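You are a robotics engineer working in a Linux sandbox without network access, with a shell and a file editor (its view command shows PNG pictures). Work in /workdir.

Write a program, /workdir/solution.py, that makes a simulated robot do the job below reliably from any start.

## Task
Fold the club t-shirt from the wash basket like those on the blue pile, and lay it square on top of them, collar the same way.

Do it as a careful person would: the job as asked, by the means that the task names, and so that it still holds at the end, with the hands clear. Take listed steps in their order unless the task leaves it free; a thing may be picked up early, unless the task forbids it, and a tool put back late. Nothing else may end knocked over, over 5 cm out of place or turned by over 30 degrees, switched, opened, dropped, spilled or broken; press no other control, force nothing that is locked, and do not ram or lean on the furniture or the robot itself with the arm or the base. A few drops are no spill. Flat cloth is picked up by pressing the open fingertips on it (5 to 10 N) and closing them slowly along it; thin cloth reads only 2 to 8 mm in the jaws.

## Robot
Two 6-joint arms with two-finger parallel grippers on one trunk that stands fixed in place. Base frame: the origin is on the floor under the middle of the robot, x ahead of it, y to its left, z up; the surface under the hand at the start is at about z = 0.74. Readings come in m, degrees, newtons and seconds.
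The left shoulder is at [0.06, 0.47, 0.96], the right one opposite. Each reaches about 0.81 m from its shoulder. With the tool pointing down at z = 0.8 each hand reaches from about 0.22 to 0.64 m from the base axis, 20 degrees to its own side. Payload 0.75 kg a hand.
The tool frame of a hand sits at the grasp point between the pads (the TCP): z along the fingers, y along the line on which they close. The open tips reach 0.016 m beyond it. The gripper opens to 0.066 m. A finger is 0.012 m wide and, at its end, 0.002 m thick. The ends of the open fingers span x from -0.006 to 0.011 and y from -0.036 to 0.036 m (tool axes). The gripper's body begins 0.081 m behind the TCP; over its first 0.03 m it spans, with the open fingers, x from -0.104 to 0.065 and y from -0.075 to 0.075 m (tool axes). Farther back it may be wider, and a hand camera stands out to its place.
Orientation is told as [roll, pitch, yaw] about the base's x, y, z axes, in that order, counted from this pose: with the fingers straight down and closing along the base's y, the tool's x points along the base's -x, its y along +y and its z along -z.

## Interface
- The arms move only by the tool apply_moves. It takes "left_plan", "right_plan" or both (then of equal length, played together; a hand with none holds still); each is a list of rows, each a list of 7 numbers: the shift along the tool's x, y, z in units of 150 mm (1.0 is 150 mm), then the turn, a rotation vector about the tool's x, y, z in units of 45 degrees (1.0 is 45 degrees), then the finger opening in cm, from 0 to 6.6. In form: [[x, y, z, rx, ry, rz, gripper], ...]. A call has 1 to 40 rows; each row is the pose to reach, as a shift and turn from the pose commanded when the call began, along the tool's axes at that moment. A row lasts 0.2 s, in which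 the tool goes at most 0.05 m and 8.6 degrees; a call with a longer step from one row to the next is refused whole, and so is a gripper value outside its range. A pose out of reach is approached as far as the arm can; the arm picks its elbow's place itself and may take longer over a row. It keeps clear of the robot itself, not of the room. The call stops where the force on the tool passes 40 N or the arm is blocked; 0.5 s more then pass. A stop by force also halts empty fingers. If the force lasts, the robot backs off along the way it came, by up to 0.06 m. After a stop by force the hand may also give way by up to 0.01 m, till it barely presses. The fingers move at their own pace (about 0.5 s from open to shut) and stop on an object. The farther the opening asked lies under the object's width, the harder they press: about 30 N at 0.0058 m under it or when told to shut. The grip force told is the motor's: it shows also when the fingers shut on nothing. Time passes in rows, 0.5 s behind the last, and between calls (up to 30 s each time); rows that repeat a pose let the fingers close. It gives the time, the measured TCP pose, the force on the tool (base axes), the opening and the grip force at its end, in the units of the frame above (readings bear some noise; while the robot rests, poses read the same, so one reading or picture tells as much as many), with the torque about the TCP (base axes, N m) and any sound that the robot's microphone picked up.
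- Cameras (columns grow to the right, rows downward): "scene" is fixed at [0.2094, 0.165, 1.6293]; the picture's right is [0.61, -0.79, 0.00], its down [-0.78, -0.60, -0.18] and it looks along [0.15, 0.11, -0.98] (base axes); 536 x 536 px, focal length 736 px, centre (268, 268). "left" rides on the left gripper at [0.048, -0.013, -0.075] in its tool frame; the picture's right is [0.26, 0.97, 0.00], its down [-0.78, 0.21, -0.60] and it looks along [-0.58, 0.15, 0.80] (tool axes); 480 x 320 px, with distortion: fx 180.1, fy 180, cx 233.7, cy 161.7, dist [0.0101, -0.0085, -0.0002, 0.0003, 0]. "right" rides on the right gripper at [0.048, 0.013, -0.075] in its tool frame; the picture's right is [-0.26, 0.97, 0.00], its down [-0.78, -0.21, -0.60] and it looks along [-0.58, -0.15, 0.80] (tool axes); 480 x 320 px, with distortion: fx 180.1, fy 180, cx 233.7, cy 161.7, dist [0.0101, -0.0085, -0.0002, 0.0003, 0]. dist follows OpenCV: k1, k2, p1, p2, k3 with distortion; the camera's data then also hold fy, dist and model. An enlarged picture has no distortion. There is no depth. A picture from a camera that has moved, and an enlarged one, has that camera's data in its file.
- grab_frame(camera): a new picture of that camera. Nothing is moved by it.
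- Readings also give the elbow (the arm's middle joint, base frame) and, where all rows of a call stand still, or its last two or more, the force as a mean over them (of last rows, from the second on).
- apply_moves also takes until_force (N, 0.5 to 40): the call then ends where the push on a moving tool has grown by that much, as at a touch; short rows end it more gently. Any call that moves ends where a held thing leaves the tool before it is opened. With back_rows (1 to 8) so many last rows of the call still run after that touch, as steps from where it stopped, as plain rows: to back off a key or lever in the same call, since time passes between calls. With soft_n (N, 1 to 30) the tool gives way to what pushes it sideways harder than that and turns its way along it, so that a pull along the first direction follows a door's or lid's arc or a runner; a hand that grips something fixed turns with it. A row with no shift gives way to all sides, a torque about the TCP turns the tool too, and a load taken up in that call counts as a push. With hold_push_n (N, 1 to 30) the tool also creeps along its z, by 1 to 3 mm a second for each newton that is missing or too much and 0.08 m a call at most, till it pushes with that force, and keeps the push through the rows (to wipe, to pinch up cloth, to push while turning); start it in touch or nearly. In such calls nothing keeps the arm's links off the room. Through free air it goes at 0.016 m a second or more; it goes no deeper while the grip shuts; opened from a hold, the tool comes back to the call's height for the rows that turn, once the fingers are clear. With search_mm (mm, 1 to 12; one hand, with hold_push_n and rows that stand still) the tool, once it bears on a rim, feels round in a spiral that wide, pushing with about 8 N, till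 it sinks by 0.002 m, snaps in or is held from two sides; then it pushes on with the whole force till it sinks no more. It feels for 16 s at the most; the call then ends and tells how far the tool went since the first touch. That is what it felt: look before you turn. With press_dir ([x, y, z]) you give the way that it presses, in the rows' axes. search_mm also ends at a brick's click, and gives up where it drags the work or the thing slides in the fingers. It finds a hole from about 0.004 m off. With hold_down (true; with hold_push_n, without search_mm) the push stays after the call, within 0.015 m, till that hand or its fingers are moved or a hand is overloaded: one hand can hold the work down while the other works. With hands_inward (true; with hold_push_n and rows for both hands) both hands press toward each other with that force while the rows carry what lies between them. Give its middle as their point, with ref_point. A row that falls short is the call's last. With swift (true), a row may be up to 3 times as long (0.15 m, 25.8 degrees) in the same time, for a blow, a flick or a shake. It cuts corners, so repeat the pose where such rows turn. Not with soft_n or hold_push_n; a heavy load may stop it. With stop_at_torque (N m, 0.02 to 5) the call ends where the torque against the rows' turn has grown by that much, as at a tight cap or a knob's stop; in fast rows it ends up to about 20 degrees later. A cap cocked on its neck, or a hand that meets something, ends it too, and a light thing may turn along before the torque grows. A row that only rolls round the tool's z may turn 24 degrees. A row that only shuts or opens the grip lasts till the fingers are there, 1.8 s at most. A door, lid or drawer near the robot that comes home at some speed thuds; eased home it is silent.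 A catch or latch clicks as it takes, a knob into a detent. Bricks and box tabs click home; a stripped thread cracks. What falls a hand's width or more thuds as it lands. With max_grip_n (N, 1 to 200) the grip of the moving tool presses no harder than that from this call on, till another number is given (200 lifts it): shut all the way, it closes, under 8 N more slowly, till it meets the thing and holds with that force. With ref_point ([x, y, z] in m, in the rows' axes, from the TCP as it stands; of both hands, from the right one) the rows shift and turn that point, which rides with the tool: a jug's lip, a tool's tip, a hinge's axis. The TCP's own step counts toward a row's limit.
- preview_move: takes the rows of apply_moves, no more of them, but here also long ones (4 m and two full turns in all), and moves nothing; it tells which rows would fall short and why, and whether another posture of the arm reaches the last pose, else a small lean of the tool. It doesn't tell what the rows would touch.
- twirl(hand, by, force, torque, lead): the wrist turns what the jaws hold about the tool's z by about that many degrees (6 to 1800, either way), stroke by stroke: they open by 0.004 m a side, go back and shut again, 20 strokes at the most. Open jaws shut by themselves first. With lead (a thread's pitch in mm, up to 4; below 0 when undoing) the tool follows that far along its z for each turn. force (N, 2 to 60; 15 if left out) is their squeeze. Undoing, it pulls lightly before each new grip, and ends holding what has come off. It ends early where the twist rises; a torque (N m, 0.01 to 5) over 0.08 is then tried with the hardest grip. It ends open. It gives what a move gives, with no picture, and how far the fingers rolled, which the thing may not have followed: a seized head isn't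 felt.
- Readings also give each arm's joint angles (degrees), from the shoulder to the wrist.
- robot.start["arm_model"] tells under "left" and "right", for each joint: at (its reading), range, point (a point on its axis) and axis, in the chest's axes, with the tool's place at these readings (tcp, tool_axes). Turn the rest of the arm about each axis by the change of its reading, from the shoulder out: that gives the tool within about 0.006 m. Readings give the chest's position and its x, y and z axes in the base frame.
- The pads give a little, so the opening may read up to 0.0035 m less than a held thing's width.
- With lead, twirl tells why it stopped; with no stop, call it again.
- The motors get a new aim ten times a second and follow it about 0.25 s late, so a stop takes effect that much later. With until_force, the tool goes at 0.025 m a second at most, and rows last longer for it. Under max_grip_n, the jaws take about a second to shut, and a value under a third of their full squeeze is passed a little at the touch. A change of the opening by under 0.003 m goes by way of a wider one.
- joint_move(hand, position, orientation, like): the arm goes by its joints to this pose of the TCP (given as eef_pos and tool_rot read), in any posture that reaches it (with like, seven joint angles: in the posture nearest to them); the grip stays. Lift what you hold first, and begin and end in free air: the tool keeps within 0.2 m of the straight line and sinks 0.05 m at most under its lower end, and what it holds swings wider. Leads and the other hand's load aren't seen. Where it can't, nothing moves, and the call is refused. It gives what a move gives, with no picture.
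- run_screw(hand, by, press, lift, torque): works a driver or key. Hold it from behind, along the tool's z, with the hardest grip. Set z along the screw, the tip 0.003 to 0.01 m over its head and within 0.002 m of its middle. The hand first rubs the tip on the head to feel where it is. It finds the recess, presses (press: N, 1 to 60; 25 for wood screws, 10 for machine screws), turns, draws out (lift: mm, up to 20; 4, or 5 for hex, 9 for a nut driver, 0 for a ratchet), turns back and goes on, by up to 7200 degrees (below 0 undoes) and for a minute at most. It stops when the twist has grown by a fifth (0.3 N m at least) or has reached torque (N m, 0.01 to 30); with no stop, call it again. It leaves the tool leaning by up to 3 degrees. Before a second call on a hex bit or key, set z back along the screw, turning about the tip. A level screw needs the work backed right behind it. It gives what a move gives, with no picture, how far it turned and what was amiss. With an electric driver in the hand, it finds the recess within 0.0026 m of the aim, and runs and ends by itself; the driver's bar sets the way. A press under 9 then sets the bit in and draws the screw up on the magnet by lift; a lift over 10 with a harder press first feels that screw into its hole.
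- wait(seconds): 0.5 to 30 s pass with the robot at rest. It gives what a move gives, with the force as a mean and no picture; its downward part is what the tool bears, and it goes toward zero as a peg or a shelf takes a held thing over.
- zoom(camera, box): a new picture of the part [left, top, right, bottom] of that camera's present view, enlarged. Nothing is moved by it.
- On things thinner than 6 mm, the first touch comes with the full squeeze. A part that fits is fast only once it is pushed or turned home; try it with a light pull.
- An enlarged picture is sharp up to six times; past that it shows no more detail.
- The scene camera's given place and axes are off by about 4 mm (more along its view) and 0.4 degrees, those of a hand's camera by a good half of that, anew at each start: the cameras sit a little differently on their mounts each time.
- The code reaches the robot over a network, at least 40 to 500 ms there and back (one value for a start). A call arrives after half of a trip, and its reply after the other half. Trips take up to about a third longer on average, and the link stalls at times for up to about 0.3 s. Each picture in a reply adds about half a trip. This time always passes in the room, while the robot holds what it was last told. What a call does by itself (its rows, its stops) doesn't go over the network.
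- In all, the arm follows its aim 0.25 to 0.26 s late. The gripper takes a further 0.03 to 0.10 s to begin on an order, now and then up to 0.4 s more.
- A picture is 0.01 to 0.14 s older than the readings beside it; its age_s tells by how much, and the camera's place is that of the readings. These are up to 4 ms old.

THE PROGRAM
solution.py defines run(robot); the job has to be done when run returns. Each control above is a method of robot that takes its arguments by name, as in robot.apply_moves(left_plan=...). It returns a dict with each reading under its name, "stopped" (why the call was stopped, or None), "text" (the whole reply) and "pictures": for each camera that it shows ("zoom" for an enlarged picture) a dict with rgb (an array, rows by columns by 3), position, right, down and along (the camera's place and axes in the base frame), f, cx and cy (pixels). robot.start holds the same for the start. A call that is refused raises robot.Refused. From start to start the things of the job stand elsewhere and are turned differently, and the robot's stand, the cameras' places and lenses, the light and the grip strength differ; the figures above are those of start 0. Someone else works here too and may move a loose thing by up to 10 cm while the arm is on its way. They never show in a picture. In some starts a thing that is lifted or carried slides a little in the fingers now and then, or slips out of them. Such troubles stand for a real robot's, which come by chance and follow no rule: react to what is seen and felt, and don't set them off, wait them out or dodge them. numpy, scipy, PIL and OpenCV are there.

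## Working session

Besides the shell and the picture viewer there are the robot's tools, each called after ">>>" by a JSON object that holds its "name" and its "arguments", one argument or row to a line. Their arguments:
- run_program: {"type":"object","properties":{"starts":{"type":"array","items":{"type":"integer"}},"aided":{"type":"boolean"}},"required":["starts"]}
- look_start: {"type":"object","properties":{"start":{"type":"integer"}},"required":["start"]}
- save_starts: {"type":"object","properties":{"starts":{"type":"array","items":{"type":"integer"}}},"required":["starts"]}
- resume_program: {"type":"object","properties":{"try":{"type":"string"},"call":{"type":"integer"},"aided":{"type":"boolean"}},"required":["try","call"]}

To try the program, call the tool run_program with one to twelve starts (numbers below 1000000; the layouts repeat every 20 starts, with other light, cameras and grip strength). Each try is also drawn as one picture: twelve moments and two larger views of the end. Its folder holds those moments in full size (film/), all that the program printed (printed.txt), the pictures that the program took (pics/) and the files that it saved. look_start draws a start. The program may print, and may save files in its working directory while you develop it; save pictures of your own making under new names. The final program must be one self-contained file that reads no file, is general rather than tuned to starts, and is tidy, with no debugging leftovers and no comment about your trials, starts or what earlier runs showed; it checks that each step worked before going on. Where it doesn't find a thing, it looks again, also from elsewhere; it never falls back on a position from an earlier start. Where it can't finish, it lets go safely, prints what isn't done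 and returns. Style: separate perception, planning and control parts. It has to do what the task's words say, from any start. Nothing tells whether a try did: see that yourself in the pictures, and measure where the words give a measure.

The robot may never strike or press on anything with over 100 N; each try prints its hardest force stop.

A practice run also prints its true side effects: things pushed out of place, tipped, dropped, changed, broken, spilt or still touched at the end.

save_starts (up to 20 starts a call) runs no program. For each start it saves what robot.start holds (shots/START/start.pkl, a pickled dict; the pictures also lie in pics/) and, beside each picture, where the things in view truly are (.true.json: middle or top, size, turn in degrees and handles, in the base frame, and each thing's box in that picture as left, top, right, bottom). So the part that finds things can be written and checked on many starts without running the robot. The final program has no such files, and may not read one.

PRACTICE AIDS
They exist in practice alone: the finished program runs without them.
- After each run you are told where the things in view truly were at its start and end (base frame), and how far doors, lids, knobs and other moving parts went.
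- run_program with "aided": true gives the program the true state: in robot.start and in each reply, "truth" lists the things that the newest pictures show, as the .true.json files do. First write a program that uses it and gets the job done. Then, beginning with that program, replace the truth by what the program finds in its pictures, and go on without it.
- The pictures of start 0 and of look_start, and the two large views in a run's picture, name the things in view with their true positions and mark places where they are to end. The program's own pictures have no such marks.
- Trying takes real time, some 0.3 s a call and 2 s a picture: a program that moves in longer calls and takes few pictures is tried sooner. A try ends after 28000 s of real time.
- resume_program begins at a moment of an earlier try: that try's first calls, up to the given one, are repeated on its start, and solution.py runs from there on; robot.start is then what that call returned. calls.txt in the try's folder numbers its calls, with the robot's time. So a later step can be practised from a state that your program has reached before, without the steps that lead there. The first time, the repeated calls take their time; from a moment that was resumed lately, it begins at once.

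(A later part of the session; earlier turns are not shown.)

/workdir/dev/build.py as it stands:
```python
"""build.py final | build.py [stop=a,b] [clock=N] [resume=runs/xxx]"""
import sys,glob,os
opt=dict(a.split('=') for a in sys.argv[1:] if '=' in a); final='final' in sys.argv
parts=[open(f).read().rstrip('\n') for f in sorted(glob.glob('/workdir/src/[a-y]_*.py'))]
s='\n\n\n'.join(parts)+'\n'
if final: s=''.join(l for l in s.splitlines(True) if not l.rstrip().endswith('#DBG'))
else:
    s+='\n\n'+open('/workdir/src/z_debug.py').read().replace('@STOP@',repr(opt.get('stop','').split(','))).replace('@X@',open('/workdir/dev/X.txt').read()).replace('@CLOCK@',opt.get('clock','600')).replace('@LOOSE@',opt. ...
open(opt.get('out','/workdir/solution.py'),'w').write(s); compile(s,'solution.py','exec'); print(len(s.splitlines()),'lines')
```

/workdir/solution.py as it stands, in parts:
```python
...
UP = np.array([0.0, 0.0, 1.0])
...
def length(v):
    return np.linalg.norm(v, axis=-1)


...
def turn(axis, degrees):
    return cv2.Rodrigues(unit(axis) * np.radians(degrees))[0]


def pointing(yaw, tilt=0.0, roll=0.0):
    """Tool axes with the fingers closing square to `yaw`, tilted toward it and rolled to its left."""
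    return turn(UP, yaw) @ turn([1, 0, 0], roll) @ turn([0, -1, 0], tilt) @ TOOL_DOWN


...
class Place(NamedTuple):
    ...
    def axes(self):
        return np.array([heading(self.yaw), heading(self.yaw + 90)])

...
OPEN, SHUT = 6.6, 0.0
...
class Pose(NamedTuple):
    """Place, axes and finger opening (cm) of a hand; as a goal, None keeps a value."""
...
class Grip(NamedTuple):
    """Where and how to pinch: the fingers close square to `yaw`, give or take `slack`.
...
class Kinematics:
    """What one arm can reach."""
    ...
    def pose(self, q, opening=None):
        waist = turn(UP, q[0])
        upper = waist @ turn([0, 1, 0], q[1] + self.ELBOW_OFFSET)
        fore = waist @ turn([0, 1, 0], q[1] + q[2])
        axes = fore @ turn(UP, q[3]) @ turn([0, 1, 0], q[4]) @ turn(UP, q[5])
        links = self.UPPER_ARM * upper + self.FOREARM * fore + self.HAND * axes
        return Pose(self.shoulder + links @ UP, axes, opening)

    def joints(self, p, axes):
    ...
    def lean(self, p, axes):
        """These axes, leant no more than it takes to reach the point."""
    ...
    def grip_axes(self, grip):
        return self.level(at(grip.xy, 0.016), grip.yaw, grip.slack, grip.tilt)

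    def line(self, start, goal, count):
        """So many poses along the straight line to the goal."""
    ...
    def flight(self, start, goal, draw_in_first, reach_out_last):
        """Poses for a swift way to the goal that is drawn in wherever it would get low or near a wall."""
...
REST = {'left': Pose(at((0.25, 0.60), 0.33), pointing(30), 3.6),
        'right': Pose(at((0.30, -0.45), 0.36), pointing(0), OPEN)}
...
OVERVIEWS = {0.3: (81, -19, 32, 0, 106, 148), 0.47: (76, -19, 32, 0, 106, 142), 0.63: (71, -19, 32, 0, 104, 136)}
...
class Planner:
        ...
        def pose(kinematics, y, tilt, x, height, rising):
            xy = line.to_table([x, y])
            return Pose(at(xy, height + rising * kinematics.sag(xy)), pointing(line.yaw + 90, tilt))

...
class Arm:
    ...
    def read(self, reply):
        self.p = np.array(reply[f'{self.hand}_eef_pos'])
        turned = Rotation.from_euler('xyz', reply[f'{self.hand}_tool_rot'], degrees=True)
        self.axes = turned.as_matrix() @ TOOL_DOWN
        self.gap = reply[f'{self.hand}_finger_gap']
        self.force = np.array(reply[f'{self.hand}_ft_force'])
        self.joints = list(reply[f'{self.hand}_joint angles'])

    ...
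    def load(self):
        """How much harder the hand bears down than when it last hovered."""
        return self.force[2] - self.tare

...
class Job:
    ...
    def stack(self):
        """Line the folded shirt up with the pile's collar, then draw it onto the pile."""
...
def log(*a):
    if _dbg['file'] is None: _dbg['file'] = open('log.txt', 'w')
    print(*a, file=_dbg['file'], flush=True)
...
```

View /tmp/m.png

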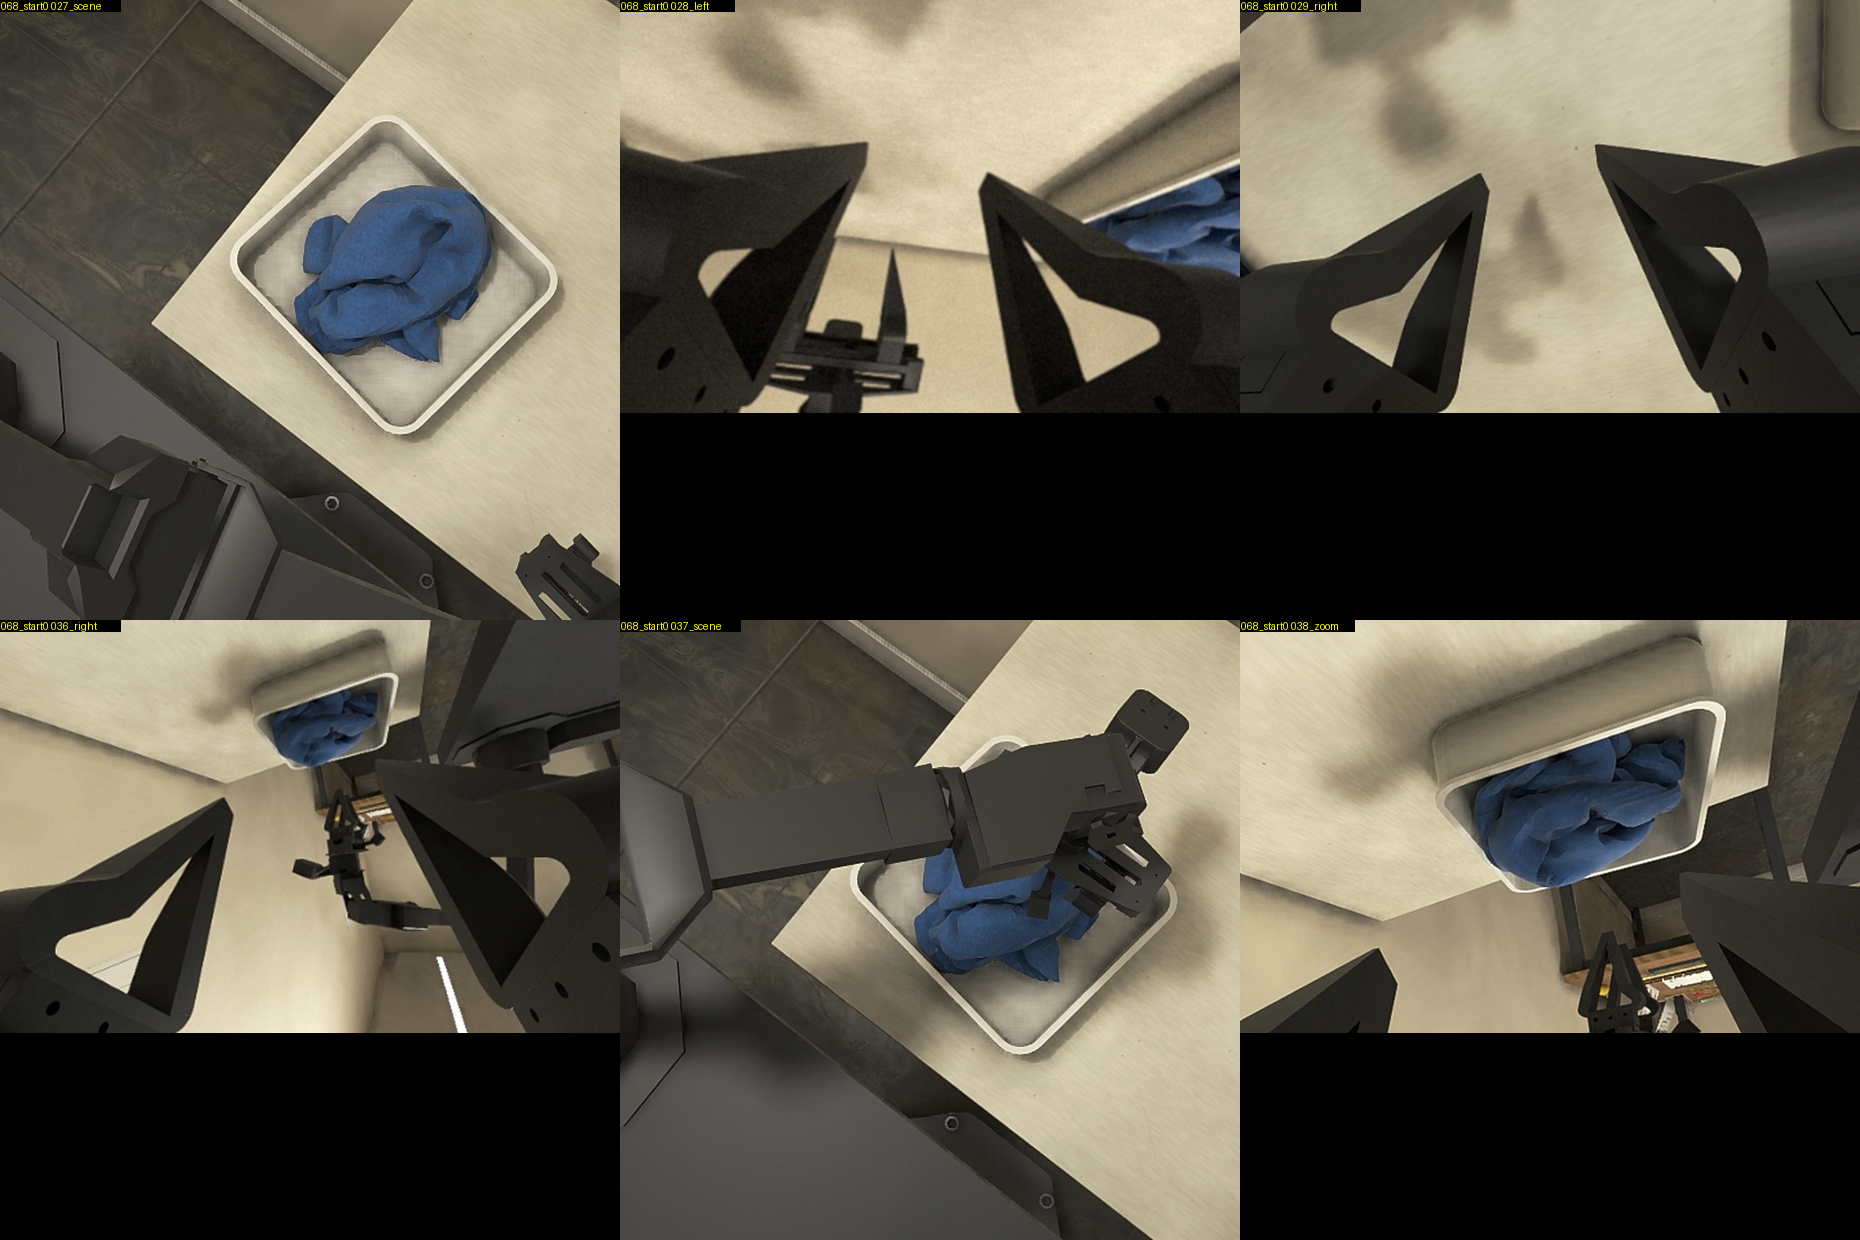

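```bash
cd /workdir && tail -3 runs/068_start0/log.txt; cat > /tmp/tri.py <<'E'
import json,cv2,numpy as np
exec(open('/workdir/solution.py').read())
P=np.array([0.42,0.2,0.95]); A=pointing(0,0)
import re
l=[x for x in open('/workdir/runs/068_start0/log.txt') if ' l [' in x][-1]
e=np.array(l.split('e[')[1].split(']')[0].split(),float)/1000; P=P+e
ims=[]
def box(lo,hi):
    c=np.array([[x,y,z] for x in (lo[0],hi[0]) for y in (lo[1],hi[1]) for z in (lo[2],hi[2])]); 
    return [(c[i],c[j]) for i in range(8) for j in range(i) if bin(i^j).count('1')==1]
for n,sc in (('036_right',6),('037_scene',2)):
    im=cv2.imread(f'/workdir/runs/068_start0/pics/{n}.png'); j=json.load(open(f'/workdir/runs/068_start0/pics/{n}.json'))
    im=cv2.resize((255*(im/255.)**.6).astype(np.uint8),None,fx=sc,fy=sc,interpolation=cv2.INTER_CUBIC)
    R=np.column_stack([j[k] for k in ('right','down','along')])
    def px(p):
        r=(P+A@p-j['position'])@R; return tuple(int(v) for v in sc*(np.array([j['cx'],j['cy']])+j['f']*r[:2]/r[2]))
    for x in np.arange(-.14,.11,.02):
        for z in np.arange(-.24,.03,.02):
            if n[4]=='r': cv2.circle(im,px(np.array([x,0,z])),2,(0,0,255) if abs(x)<1e-6 or abs(z)<1e-6 or abs(z+.1)<1e-6 or abs(x+.1)<1e-6 else (0,255,0),-1)
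    if n[4]=='s':
      for b in (box((-.115,-.022,-.15),(-.07,.022,-.11)),box((-.035,-.075,-.11),(.035,.075,-.081))):
        for a,c in b: cv2.line(im,px(a),px(c),(0,255,0),1)
    c=px(np.array([0,0,-.12])); x0=max(c[0]-450,0); y0=max(c[1]-450,0)
    ims.append(cv2.copyMakeBorder(im,0,900,0,900,0)[y0:y0+900,x0:x0+900])
cv2.imwrite('/tmp/m.png',np.hstack(ims))
E
python3 /tmp/tri.py
```

```text
  21.1 r [ 0.3  -0.45  1.1 ] e[ 1  2 -2] F[0 0 1] tilt 0 gap 66.0 q[  5 -21 104   0  98   5] t1
  23.1 l [0.42 0.2  0.95] e[-7  1 -8] F[-4  1  0] tilt 0 gap 49.9 q[37 20 85  0 76 37] t1
  25.2 r [ 0.36 -0.14  1.02] e[-1 -3 -2] F[0 0 0] tilt 45 gap 66.0 q[ 35  -2 111  44  46 -70] t1
```

View /tmp/m.png

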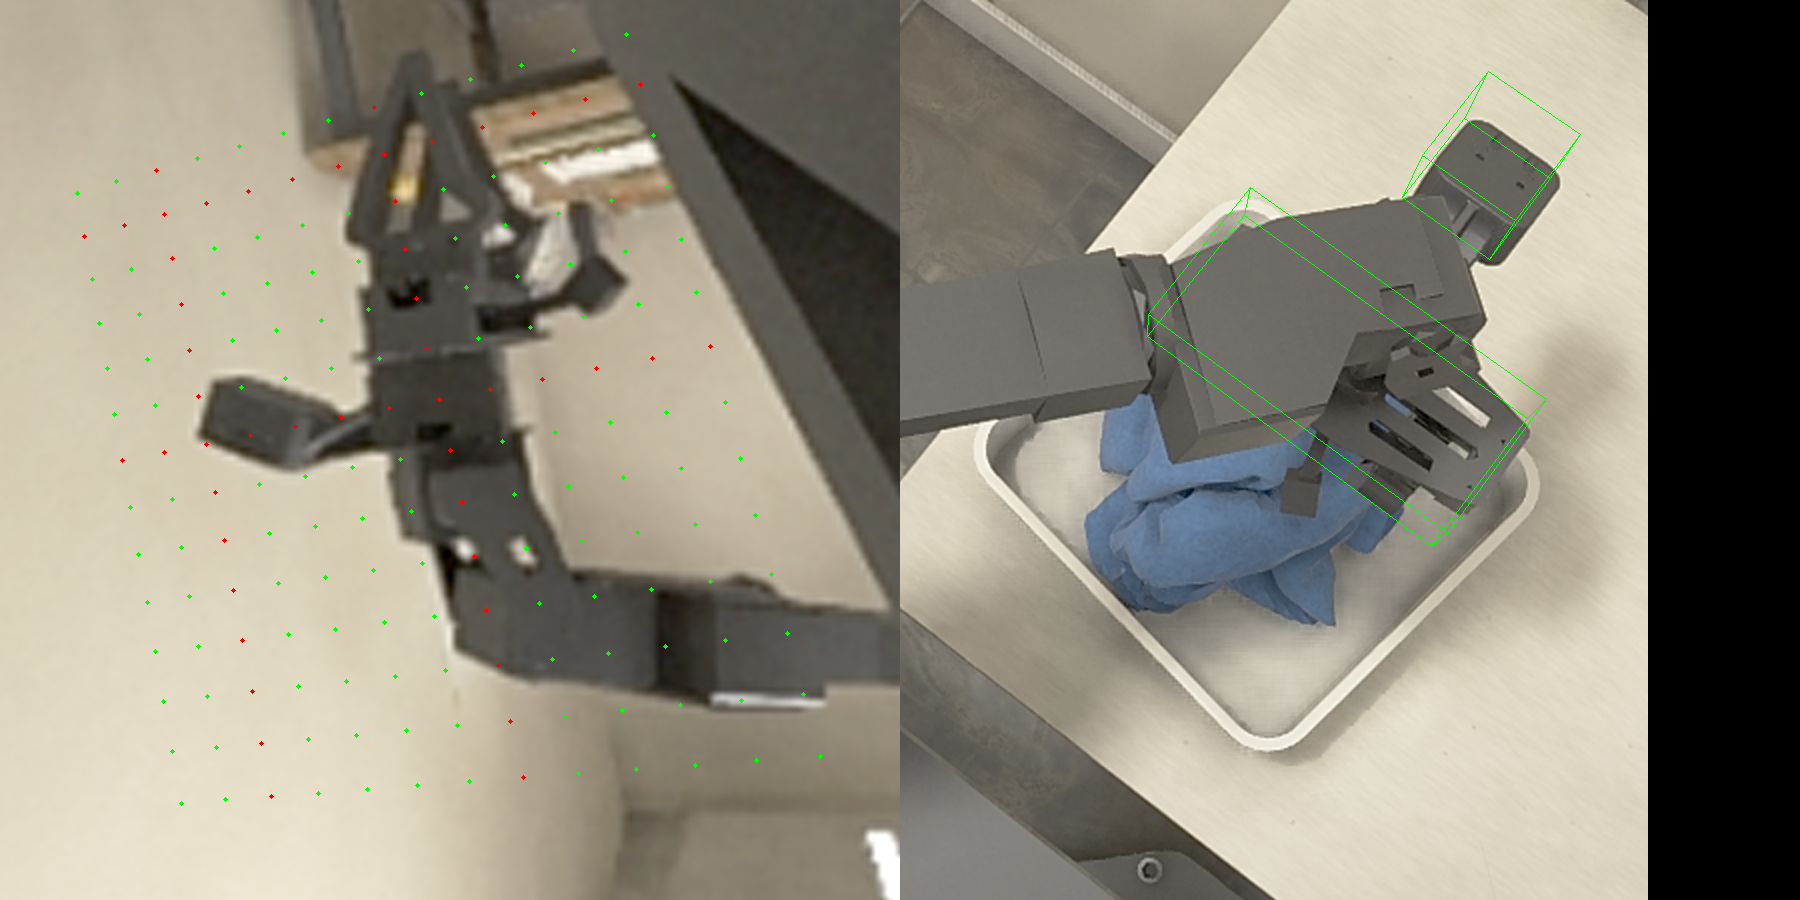

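```bash
cd /workdir && python3 dev/build.py && cat > dev/clr.py <<'E'
"""point cloud model of an arm; needs solution.py exec'd before"""
def _box(lo,hi,s=.012):
    g=np.stack(np.meshgrid(*[np.linspace(a,b,max(2,int((b-a)/s)+2)) for a,b in zip(lo,hi)],indexing='ij'),-1).reshape(-1,3)
    return g[(np.isclose(g,lo)|np.isclose(g,hi)).any(1)]
HANDP={'fingers':_box((-.012,-.035,-.06),(.02,.035,.0)),'rail':_box((-.025,-.075,-.1),(.03,.075,-.065)),'cam':_box((.03,-.025,-.09),(.068,.025,-.06)),
  'block':_box((-.104,-.023,-.125),(-.055,.023,-.09)),'motor':_box((-.03,-.025,-.2),(.03,.025,-.1))}
FORE={'wrist':_box((-.022,-.036,-.08),(.022,.036,.015)),'fore':_box((-.022,-.022,-.3),(.022,.022,-.08),.02)}
def cloud(k,pose):
    q=k.joints(pose.p,k.lean(pose.p,pose.axes)); F=turn(UP,q[0])@turn([0,1,0],q[1]+q[2]); w=pose.p-k.HAND*pose.axes[:,2]
    parts=[(n,pose.p+v@pose.axes.T) for n,v in HANDP.items()]+[(n,w+v@F.T) for n,v in FORE.items()]
    return np.vstack([v for _,v in parts]),sum(([n]*len(v) for n,v in parts),[])
KL,KR=Kinematics('left'),Kinematics('right')
def gap(l,r):
    (a,na),(b,nb)=cloud(KL,l),cloud(KR,r); d,i=cKDTree(b).query(a); j=d.argmin()
    return round(1000*d[j]),na[j],nb[i[j]]
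E
cat > /tmp/c.py <<'E'
exec(open('/workdir/solution.py').read()); exec(open('/workdir/dev/clr.py').read())
import glob,re
for f in sorted(glob.glob('/workdir/runs/06[67]_*/log.txt')):
    L=open(f).read().splitlines(); out=[]
    for name in ('halve','stack','spread'):
        step=None; res=[]
        for i,l in enumerate(L):
            if l.startswith('STEP'): step=l.split()[1]
            if step==name and re.match(r'  [\d.]+ [lr] ',l) and re.match(r'  [\d.]+ [lr] ',L[i+1]) and l.split()[0]==L[i+1].split()[0]:
                q={x.split()[1]:np.array(x.split('q[')[1].split(']')[0].split(),float) for x in (l,L[i+1])}
                q['l']*=[-1,1,1,-1,1,-1]
                a,b=KL.pose(q['l']),KR.pose(q['r'])
                if length(a.p-b.p)<.33: res.append(gap(a,b))
        if res: out.append(f"{name} "+(' '.join(str(r[0]) for r in res[:9]) if name!='spread' else '')+f' {min(res)}')
    print(f.split('/')[-2][-3:],' | '.join(out))
E
python3 /tmp/c.py
```

```text
2057 lines
281 halve 51 55 47 49 54 83 54 76 (47, 'block', 'cam') | stack 30 28 28 22 30 34 37 49 (22, 'block', 'block') | spread  (40, 'block', 'block')
283 halve 58 57 64 63 64 78 42 59 (42, 'block', 'cam') | spread  (97, 'block', 'block')
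286 spread  (42, 'block', 'block')
287 halve 53 56 49 50 46 67 42 61 (42, 'block', 'cam') | stack 33 29 26 23 26 26 25 46 (23, 'block', 'block')
292 halve 43 44 48 50 51 72 50 72 (43, 'block', 'cam') | stack 26 23 25 24 35 35 37 56 (23, 'block', 'block') | spread  (55, 'block', 'block')
298 halve 66 66 69 67 68 81 54 77 (54, 'block', 'cam') | stack 51 45 54 62 56 65 43 63 (43, 'block', 'block')
300 halve 95 60 87 81 50 59 79 93 63 (50, 'block', 'cam')
302 halve 67 61 58 58 59 69 35 55 (35, 'block', 'cam') | stack 43 39 39 35 43 39 45 72 (35, 'block', 'block') | spread  (76, 'block', 'block')
304 halve 51 46 52 54 53 72 53 67 (46, 'block', 'cam') | spread  (57, 'block', 'block')
305 halve 57 62 56 53 55 70 49 72 (49, 'block', 'cam') | stack 57 53 43 51 43 51 46 64 (43, 'block', 'block') | spread  (124, 'block', 'block')
308 halve 74 72 64 64 66 71 50 61 60 (48, 'block', 'cam') | stack 48 48 47 43 36 42 41 54 (36, 'block', 'block')
309 halve 66 66 59 59 52 77 52 68 64 (47, 'block', 'cam') | stack 31 26 35 33 31 41 40 58 (26, 'block', 'block') | spread  (31, 'block', 'block')
311 halve 41 43 52 53 52 69 43 63 (41, 'block', 'cam') | stack 33 31 14 9 6 11 16 34 (6, 'block', 'block') | spread  (52, 'block', 'block')
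314 halve 60 69 69 74 61 77 52 70 (52, 'block', 'cam') | stack 40 36 29 19 15 30 30 51 (15, 'block', 'block')
315 halve 65 60 51 53 49 75 50 67 (49, 'block', 'cam') | stack 39 37 33 34 36 39 37 58 (33, 'block', 'block') | spread  (171, 'block', 'block')
316 halve 72 75 76 78 78 75 84 62 79 (62, 'block', 'cam') | stack 57 55 48 62 62 62 50 61 (48, 'block', 'block') | spread  (25, 'block', 'block')
317 halve 77 81 77 76 77 77 48 70 (48, 'block', 'cam') | stack 25 21 30 31 31 27 28 33 46 (21, 'block', 'block')
319 halve 56 59 59 62 59 77 50 71 (50, 'block', 'cam') | stack 26 25 30 29 25 22 30 45 (22, 'block', 'block') | spread  (63, 'block', 'block')
```

```bash
cd /workdir && cat > /tmp/c2.py <<'E'
exec(open('/workdir/solution.py').read()); exec(open('/workdir/dev/clr.py').read())
def fl(lxy,rxy,yaw):
    sp=[]
    for k,xy,t in ((KL,lxy,25),(KR,rxy,-20)):
        a=k.grip_axes(Grip(np.array(xy),yaw,5.,60,t)); sp.append(Pose(np.array([*xy,.874]),a,5.))
    pl=KL.flight(REST['left'],sp[0],False,True); pr=KR.flight(KR.pose(OVERVIEWS[.47],OPEN),sp[1],False,True)
    print(len(pl),len(pr)); n=max(len(pl),len(pr))
    pl+=pl[-1:]*(n-len(pl)); pr+=pr[-1:]*(n-len(pr))
    for i in range(n-7,n): print('  ',i+1,pl[i].p.round(2),pr[i].p.round(2),gap(pl[i],pr[i]))
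fl((.313,-.116),(.444,-.137),-9); fl((.323,-.112),(.452,-.139),-12); fl((.31,-.123),(.449,-.152),-12); fl((.328,-.127),(.457,-.153),-11)
E
python3 /tmp/c2.py
```

```text
11 10
   5 [0.3  0.26 1.11] [ 0.32 -0.23  1.18] (358, 'rail', 'rail')
   6 [0.24 0.2  1.11] [ 0.34 -0.27  1.12] (323, 'rail', 'rail')
   7 [0.17 0.14 1.12] [ 0.38 -0.23  1.07] (266, 'block', 'rail')
   8 [0.21 0.06 1.08] [ 0.41 -0.19  1.02] (184, 'block', 'rail')
   9 [ 0.25 -0.01  1.02] [ 0.43 -0.16  0.95] (133, 'block', 'cam')
   10 [ 0.29 -0.07  0.96] [ 0.44 -0.14  0.87] (98, 'block', 'wrist')
   11 [ 0.31 -0.12  0.87] [ 0.44 -0.14  0.87] (41, 'block', 'cam')
11 10
   5 [0.29 0.26 1.11] [ 0.32 -0.24  1.18] (361, 'rail', 'rail')
   6 [0.24 0.19 1.11] [ 0.34 -0.27  1.12] (326, 'rail', 'rail')
   7 [0.17 0.14 1.12] [ 0.38 -0.23  1.07] (282, 'block', 'rail')
   8 [0.21 0.06 1.08] [ 0.42 -0.19  1.02] (197, 'block', 'rail')
   9 [ 0.26 -0.01  1.02] [ 0.44 -0.16  0.95] (142, 'block', 'cam')
   10 [ 0.29 -0.07  0.95] [ 0.45 -0.14  0.87] (107, 'block', 'wrist')
   11 [ 0.32 -0.11  0.87] [ 0.45 -0.14  0.87] (50, 'block', 'cam')
11 10
   5 [0.3  0.26 1.11] [ 0.33 -0.24  1.18] (365, 'rail', 'rail')
   6 [0.24 0.2  1.11] [ 0.35 -0.28  1.12] (337, 'rail', 'rail')
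   7 [0.17 0.14 1.12] [ 0.38 -0.24  1.07] (274, 'block', 'rail')
   8 [0.21 0.06 1.08] [ 0.42 -0.2   1.02] (197, 'block', 'rail')
   9 [ 0.25 -0.01  1.02] [ 0.44 -0.17  0.95] (143, 'block', 'cam')
   10 [ 0.28 -0.08  0.96] [ 0.45 -0.15  0.87] (110, 'block', 'fore')
   11 [ 0.31 -0.12  0.87] [ 0.45 -0.15  0.87] (49, 'block', 'cam')
12 10
   6 [0.23 0.19 1.11] [ 0.35 -0.28  1.12] (331, 'rail', 'rail')
   7 [0.16 0.14 1.12] [ 0.39 -0.24  1.07] (295, 'block', 'rail')
   8 [0.2  0.07 1.08] [ 0.42 -0.21  1.02] (227, 'block', 'rail')
   9 [0.24 0.01 1.04] [ 0.44 -0.18  0.95] (189, 'block', 'cam')
   10 [ 0.28 -0.04  0.99] [ 0.46 -0.15  0.87] (154, 'block', 'wrist')
   11 [ 0.31 -0.09  0.94] [ 0.46 -0.15  0.87] (107, 'fingers', 'cam')
   12 [ 0.33 -0.13  0.87] [ 0.46 -0.15  0.87] (68, 'block', 'cam')
```

```bash
cd /workdir && ls runs/067_start300/film runs/067_start300/pics | head -30; grep -A3 "^NOTE fine" runs/067_start300/log.txt | grep " [lr] \[" | cut -c1-120; grep -h "^register" runs/067_start300/log.txt | tail -2 | cut -c1-100; grep "^shift" runs/067_start300/log.txt
```

```text
runs/067_start300/film:
00_0s.png
01_18s.png
02_44s.png
03_70s.png
04_97s.png
05_125s.png
06_148s.png
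07_187s.png
08_237s.png
09_300s.png
10_370s.png
11_435s.png

runs/067_start300/pics:
000_left.json
000_left.png
000_right.json
000_right.png
000_scene.json
000_scene.png
004_scene.json
004_scene.png
007_right.json
007_right.png
008_zoom.json
008_zoom.png
012_scene.json
012_scene.png
020_right.json
  299.8 l [ 0.313 -0.116  0.874] e[-22  30  43] F[ 1 -3  1] tilt 20 gap 50.4 q[ 72  45  50 -14  71  49] t3
  299.8 r [ 0.444 -0.137  0.874] e[  7 -19 -10] F[3 2 0] tilt 20 gap 50.1 q[34 48 55 12 93 44] t3
  316.1 l [ 0.313 -0.116  0.874] e[-21  36  24] F[ 1 -4 -4] tilt 18 gap 50.4 q[ 72  46  51 -14  71  48] t3
  316.1 r [ 0.444 -0.137  0.874] e[-16  -1  -5] F[2 2 0] tilt 20 gap 50.1 q[37 46 58 12 93 44] t3
  332.5 l [ 0.314 -0.116  0.874] e[-24  39  47] F[ 1 -3  1] tilt 19 gap 50.4 q[ 72  43  52 -14  72  47] t3
  332.5 r [ 0.445 -0.137  0.874] e[-12  -4 -10] F[ 4  3 -1] tilt 20 gap 50.1 q[36 47 57 12 93 44] t3
  348.6 l [ 0.314 -0.116  0.874] e[-12  26  39] F[ 2 -2  2] tilt 21 gap 50.4 q[ 71  46  48 -15  71  47] t2
  348.6 r [ 0.445 -0.137  0.874] e[  3 -13 -11] F[ 1 -1  0] tilt 21 gap 50.1 q[35 49 54 12 94 44] t2
  364.8 l [ 0.316 -0.114  0.874] e[-18  35  30] F[-1  2 -3] tilt 19 gap 50.4 q[ 71  45  52 -14  70  49] t2
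  364.8 r [ 0.447 -0.135  0.874] e[-26   7  -5] F[-2  1  2] tilt 18 gap 50.1 q[39 45 58 10 92 44] t2
  380.9 l [ 0.313 -0.116  0.874] e[-25  37  26] F[ 1 -6 -2] tilt 18 gap 50.4 q[ 72  45  53 -14  70  49] t2
  380.9 r [ 0.444 -0.137  0.874] e[-22   8 -13] F[-3  1  0] tilt 20 gap 50.1 q[39 47 57 11 92 44] t2
  396.9 l [ 0.314 -0.115  0.874] e[-17  29  37] F[ 2 -4  0] tilt 20 gap 50.4 q[ 72  46  49 -14  72  47] t2
  396.9 r [ 0.446 -0.137  0.874] e[ -2  -7 -14] F[2 2 0] tilt 20 gap 50.1 q[36 48 54 12 93 44] t2
  412.8 l [ 0.313 -0.115  0.874] e[-35  64  77] F[ 1 -3  1] tilt 17 gap 50.4 q[ 71  36  59 -12  74  48] t3
  412.8 r [ 0.445 -0.136  0.874] e[-12  -4   5] F[ 3  3 -1] tilt 20 gap 50.1 q[37 45 57 12 94 44] t3
  429.0 l [ 0.314 -0.115  0.874] e[-33  48  40] F[-4 -7 -6] tilt 16 gap 50.4 q[ 72  42  54 -13  73  47] t3
  429.0 r [ 0.445 -0.136  0.874] e[-29  17   0] F[-3  5  4] tilt 19 gap 50.1 q[40 46 57 12 93 44] t3
register [ 4.3 -0.3 -0. ] own [4.  0.7 1.3] {'near': (221, 0.0, 0.001), 'left': (111, -0.0, 0.001), 
register [ 4.2 -0.3  0.3] own [4.  0.6 1.1] {'near': (220, 0.0, 0.0), 'left': (114, 0.0, 0.001), 'fa
shift right [ 0.012 -0.024] 0.046
shift right [ 0.004 -0.004] 0.005
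shift left [0.006 0.002] 0.003
shift right [ 0.006 -0.002] 0.001
shift left [0.006 0.002] 0.004
shift right [-0.    -0.008] 0.001
shift left [ 0.006 -0.002] 0.003
shift right [ 0.008 -0.016] 0.001
shift left [0.006 0.006] 0.001
shift right [-0.    -0.006] 0.001
shift left [ 0.008 -0.   ] 0.004
shift right [ 0.01  -0.018] 0.001
shift left [0.008 0.006] 0.001
shift right [ 0.006 -0.006] 0.002
shift left [ 0.006 -0.   ] 0.006
```

View /workdir/runs/067_start300/film.png

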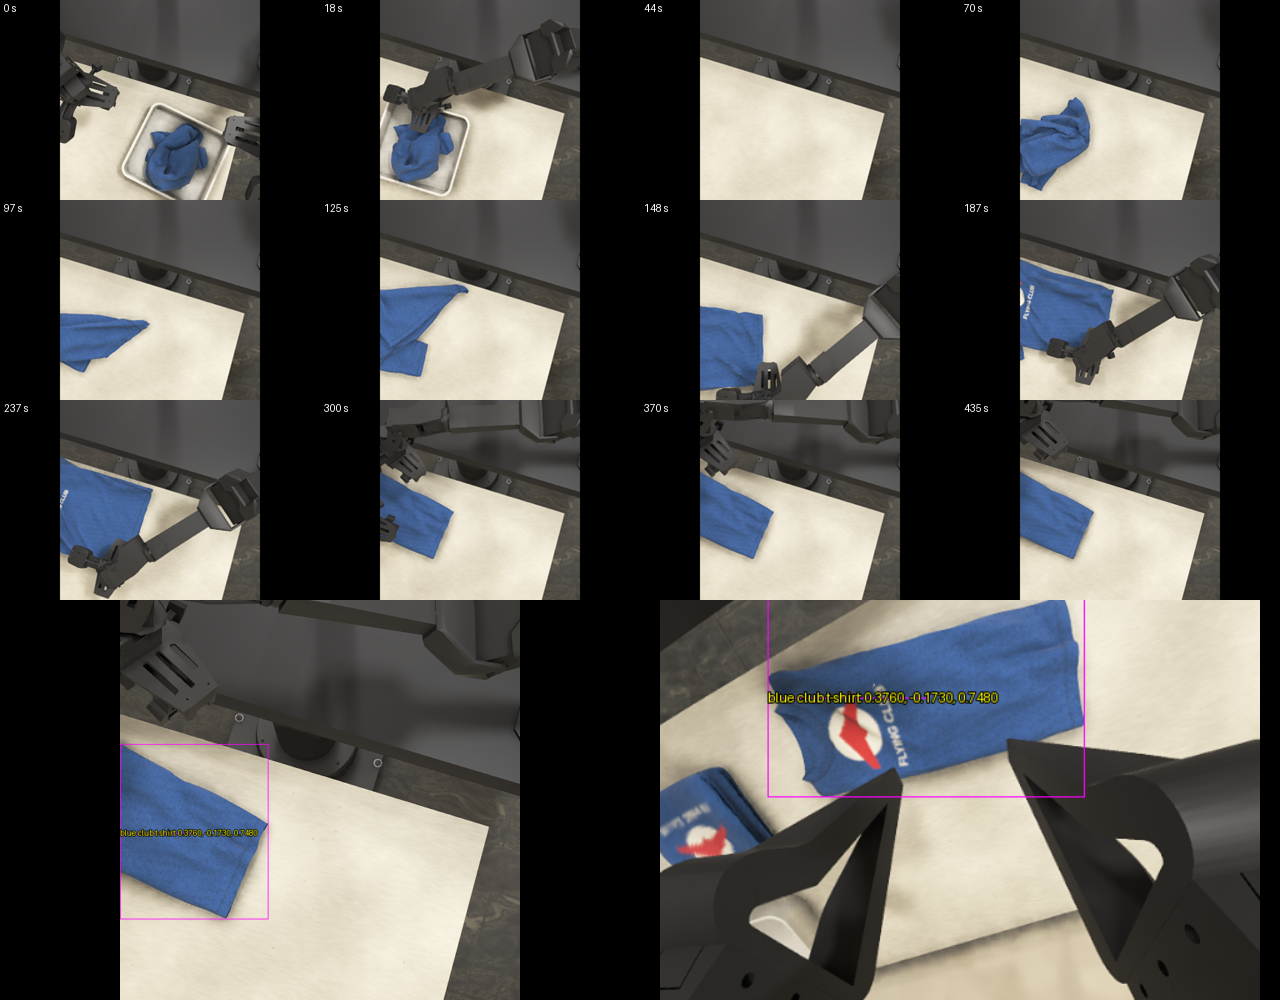

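```bash
cd /workdir && cat > dev/st.py <<'E'
import glob,re,numpy as np,collections
rows=[]
for f in sorted(glob.glob('/workdir/runs/0[56][0-9]_*/log.txt')):
    L=open(f).read().splitlines(); seq=[]
    for i,l in enumerate(L):
        if l.startswith('LIE') and ' sc ' in l:
            hov=[x for x in L[i+1:i+8] if re.match(r'  [\d.]+ r ',x)]
            if not hov: continue
            p=np.array(hov[0].split('[')[1].split(']')[0].split(),float)[:2]
            kind='?'
            if 'TRUE' in l:
                c=np.array(eval(l.split('TRUE ')[1].split(' neck')[0]))[:,:2]; d=np.linalg.norm(c-p,axis=1); kind='HHSS'[d.argmin()] if d.min()<.05 else '-'
            seq.append((l.split()[1],float(l.split(' sc ')[1].split('=')[0]),float(l.split(' A ')[1].split('|')[0]),p,kind))
    for i,s in enumerate(seq):
        n=next((j-i for j in range(i,len(seq)) if seq[j][0]=='FOLD' or seq[j][1]>.7 and seq[j][2]>.105),None)
        rows.append((f.split('/')[-2],i,seq[i-1][0] if i else None,s,n,len(seq)-i))
def rep(name,rs):
    print(name,len(rs),'mean %.1f'%np.mean([r[4] if r[4] is not None else r[5]+4 for r in rs]),sorted(r[4] if r[4] is not None else -r[5] for r in rs))
D=[r for r in rows if r[3][0]=='DRAG' and r[2] and r[2][:4] in('ENDS','SIDE')]
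same=lambda r:r[3][3][1]>-.01 and (r[3][3][0]<.35)==(r[2]!='SIDE+1')
rep('first drag',[r for r in rows if r[1]==0 and r[3][0]=='DRAG'])
rep('same corner',[r for r in D if same(r)]); rep('other',[r for r in D if not same(r)])
for k in 'HS-': rep('other '+k,[r for r in D if not same(r) and r[3][4]==k])
for lo,hi in ((0,1.1),(1.1,1.25),(1.25,1.45),(1.45,1.65)):
    rep(f'side {lo}-{hi}',[r for r in rows if r[3][0][:4]=='SIDE' and lo<r[3][1]+8*r[3][2]<=hi])
rep('after fold',[r for r in rows if r[2]=='FOLD'])
E
python3 dev/st.py
```

```text
first drag 47 mean 5.6 [-17, -14, -11, -9, 2, 2, 2, 3, 3, 3, 3, 3, 3, 3, 3, 3, 3, 3, 3, 3, 3, 3, 3, 3, 3, 3, 4, 4, 4, 4, 4, 4, 5, 5, 5, 6, 6, 6, 7, 7, 7, 7, 7, 8, 8, 9, 14]
same corner 18 mean 6.1 [-9, -7, -4, -1, 0, 0, 3, 3, 4, 4, 5, 6, 6, 6, 8, 8, 9, 11]
other 31 mean 6.9 [-15, -11, -11, -9, -7, -6, -5, -4, -4, -3, -3, -2, -2, -2, -1, -1, 3, 3, 3, 3, 4, 4, 4, 4, 4, 5, 5, 5, 5, 5, 6]
other H 16 mean 5.7 [-9, -6, -5, -4, -2, -2, -2, -1, 3, 3, 3, 3, 4, 4, 4, 4]
other S 10 mean 7.1 [-11, -7, -4, -3, -1, 4, 5, 5, 5, 6]
other - 5 mean 10.2 [-15, -11, -3, 5, 5]
side 0-1.1 8 mean 4.0 [1, 1, 2, 2, 3, 4, 7, 12]
side 1.1-1.25 14 mean 4.8 [-16, -12, -1, -1, -1, 1, 1, 1, 1, 1, 1, 1, 2, 7]
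side 1.25-1.45 28 mean 3.6 [-12, -9, -8, -5, -5, 1, 1, 1, 1, 1, 1, 1, 1, 1, 1, 1, 1, 2, 2, 2, 2, 2, 2, 2, 2, 3, 5, 6]
side 1.45-1.65 25 mean 2.0 [-2, 0, 0, 1, 1, 1, 1, 1, 1, 1, 1, 1, 1, 1, 1, 1, 1, 2, 2, 2, 3, 4, 5, 5, 6]
after fold 10 mean 7.2 [-7, -5, -4, -3, -3, -1, 1, 5, 9, 10]
```

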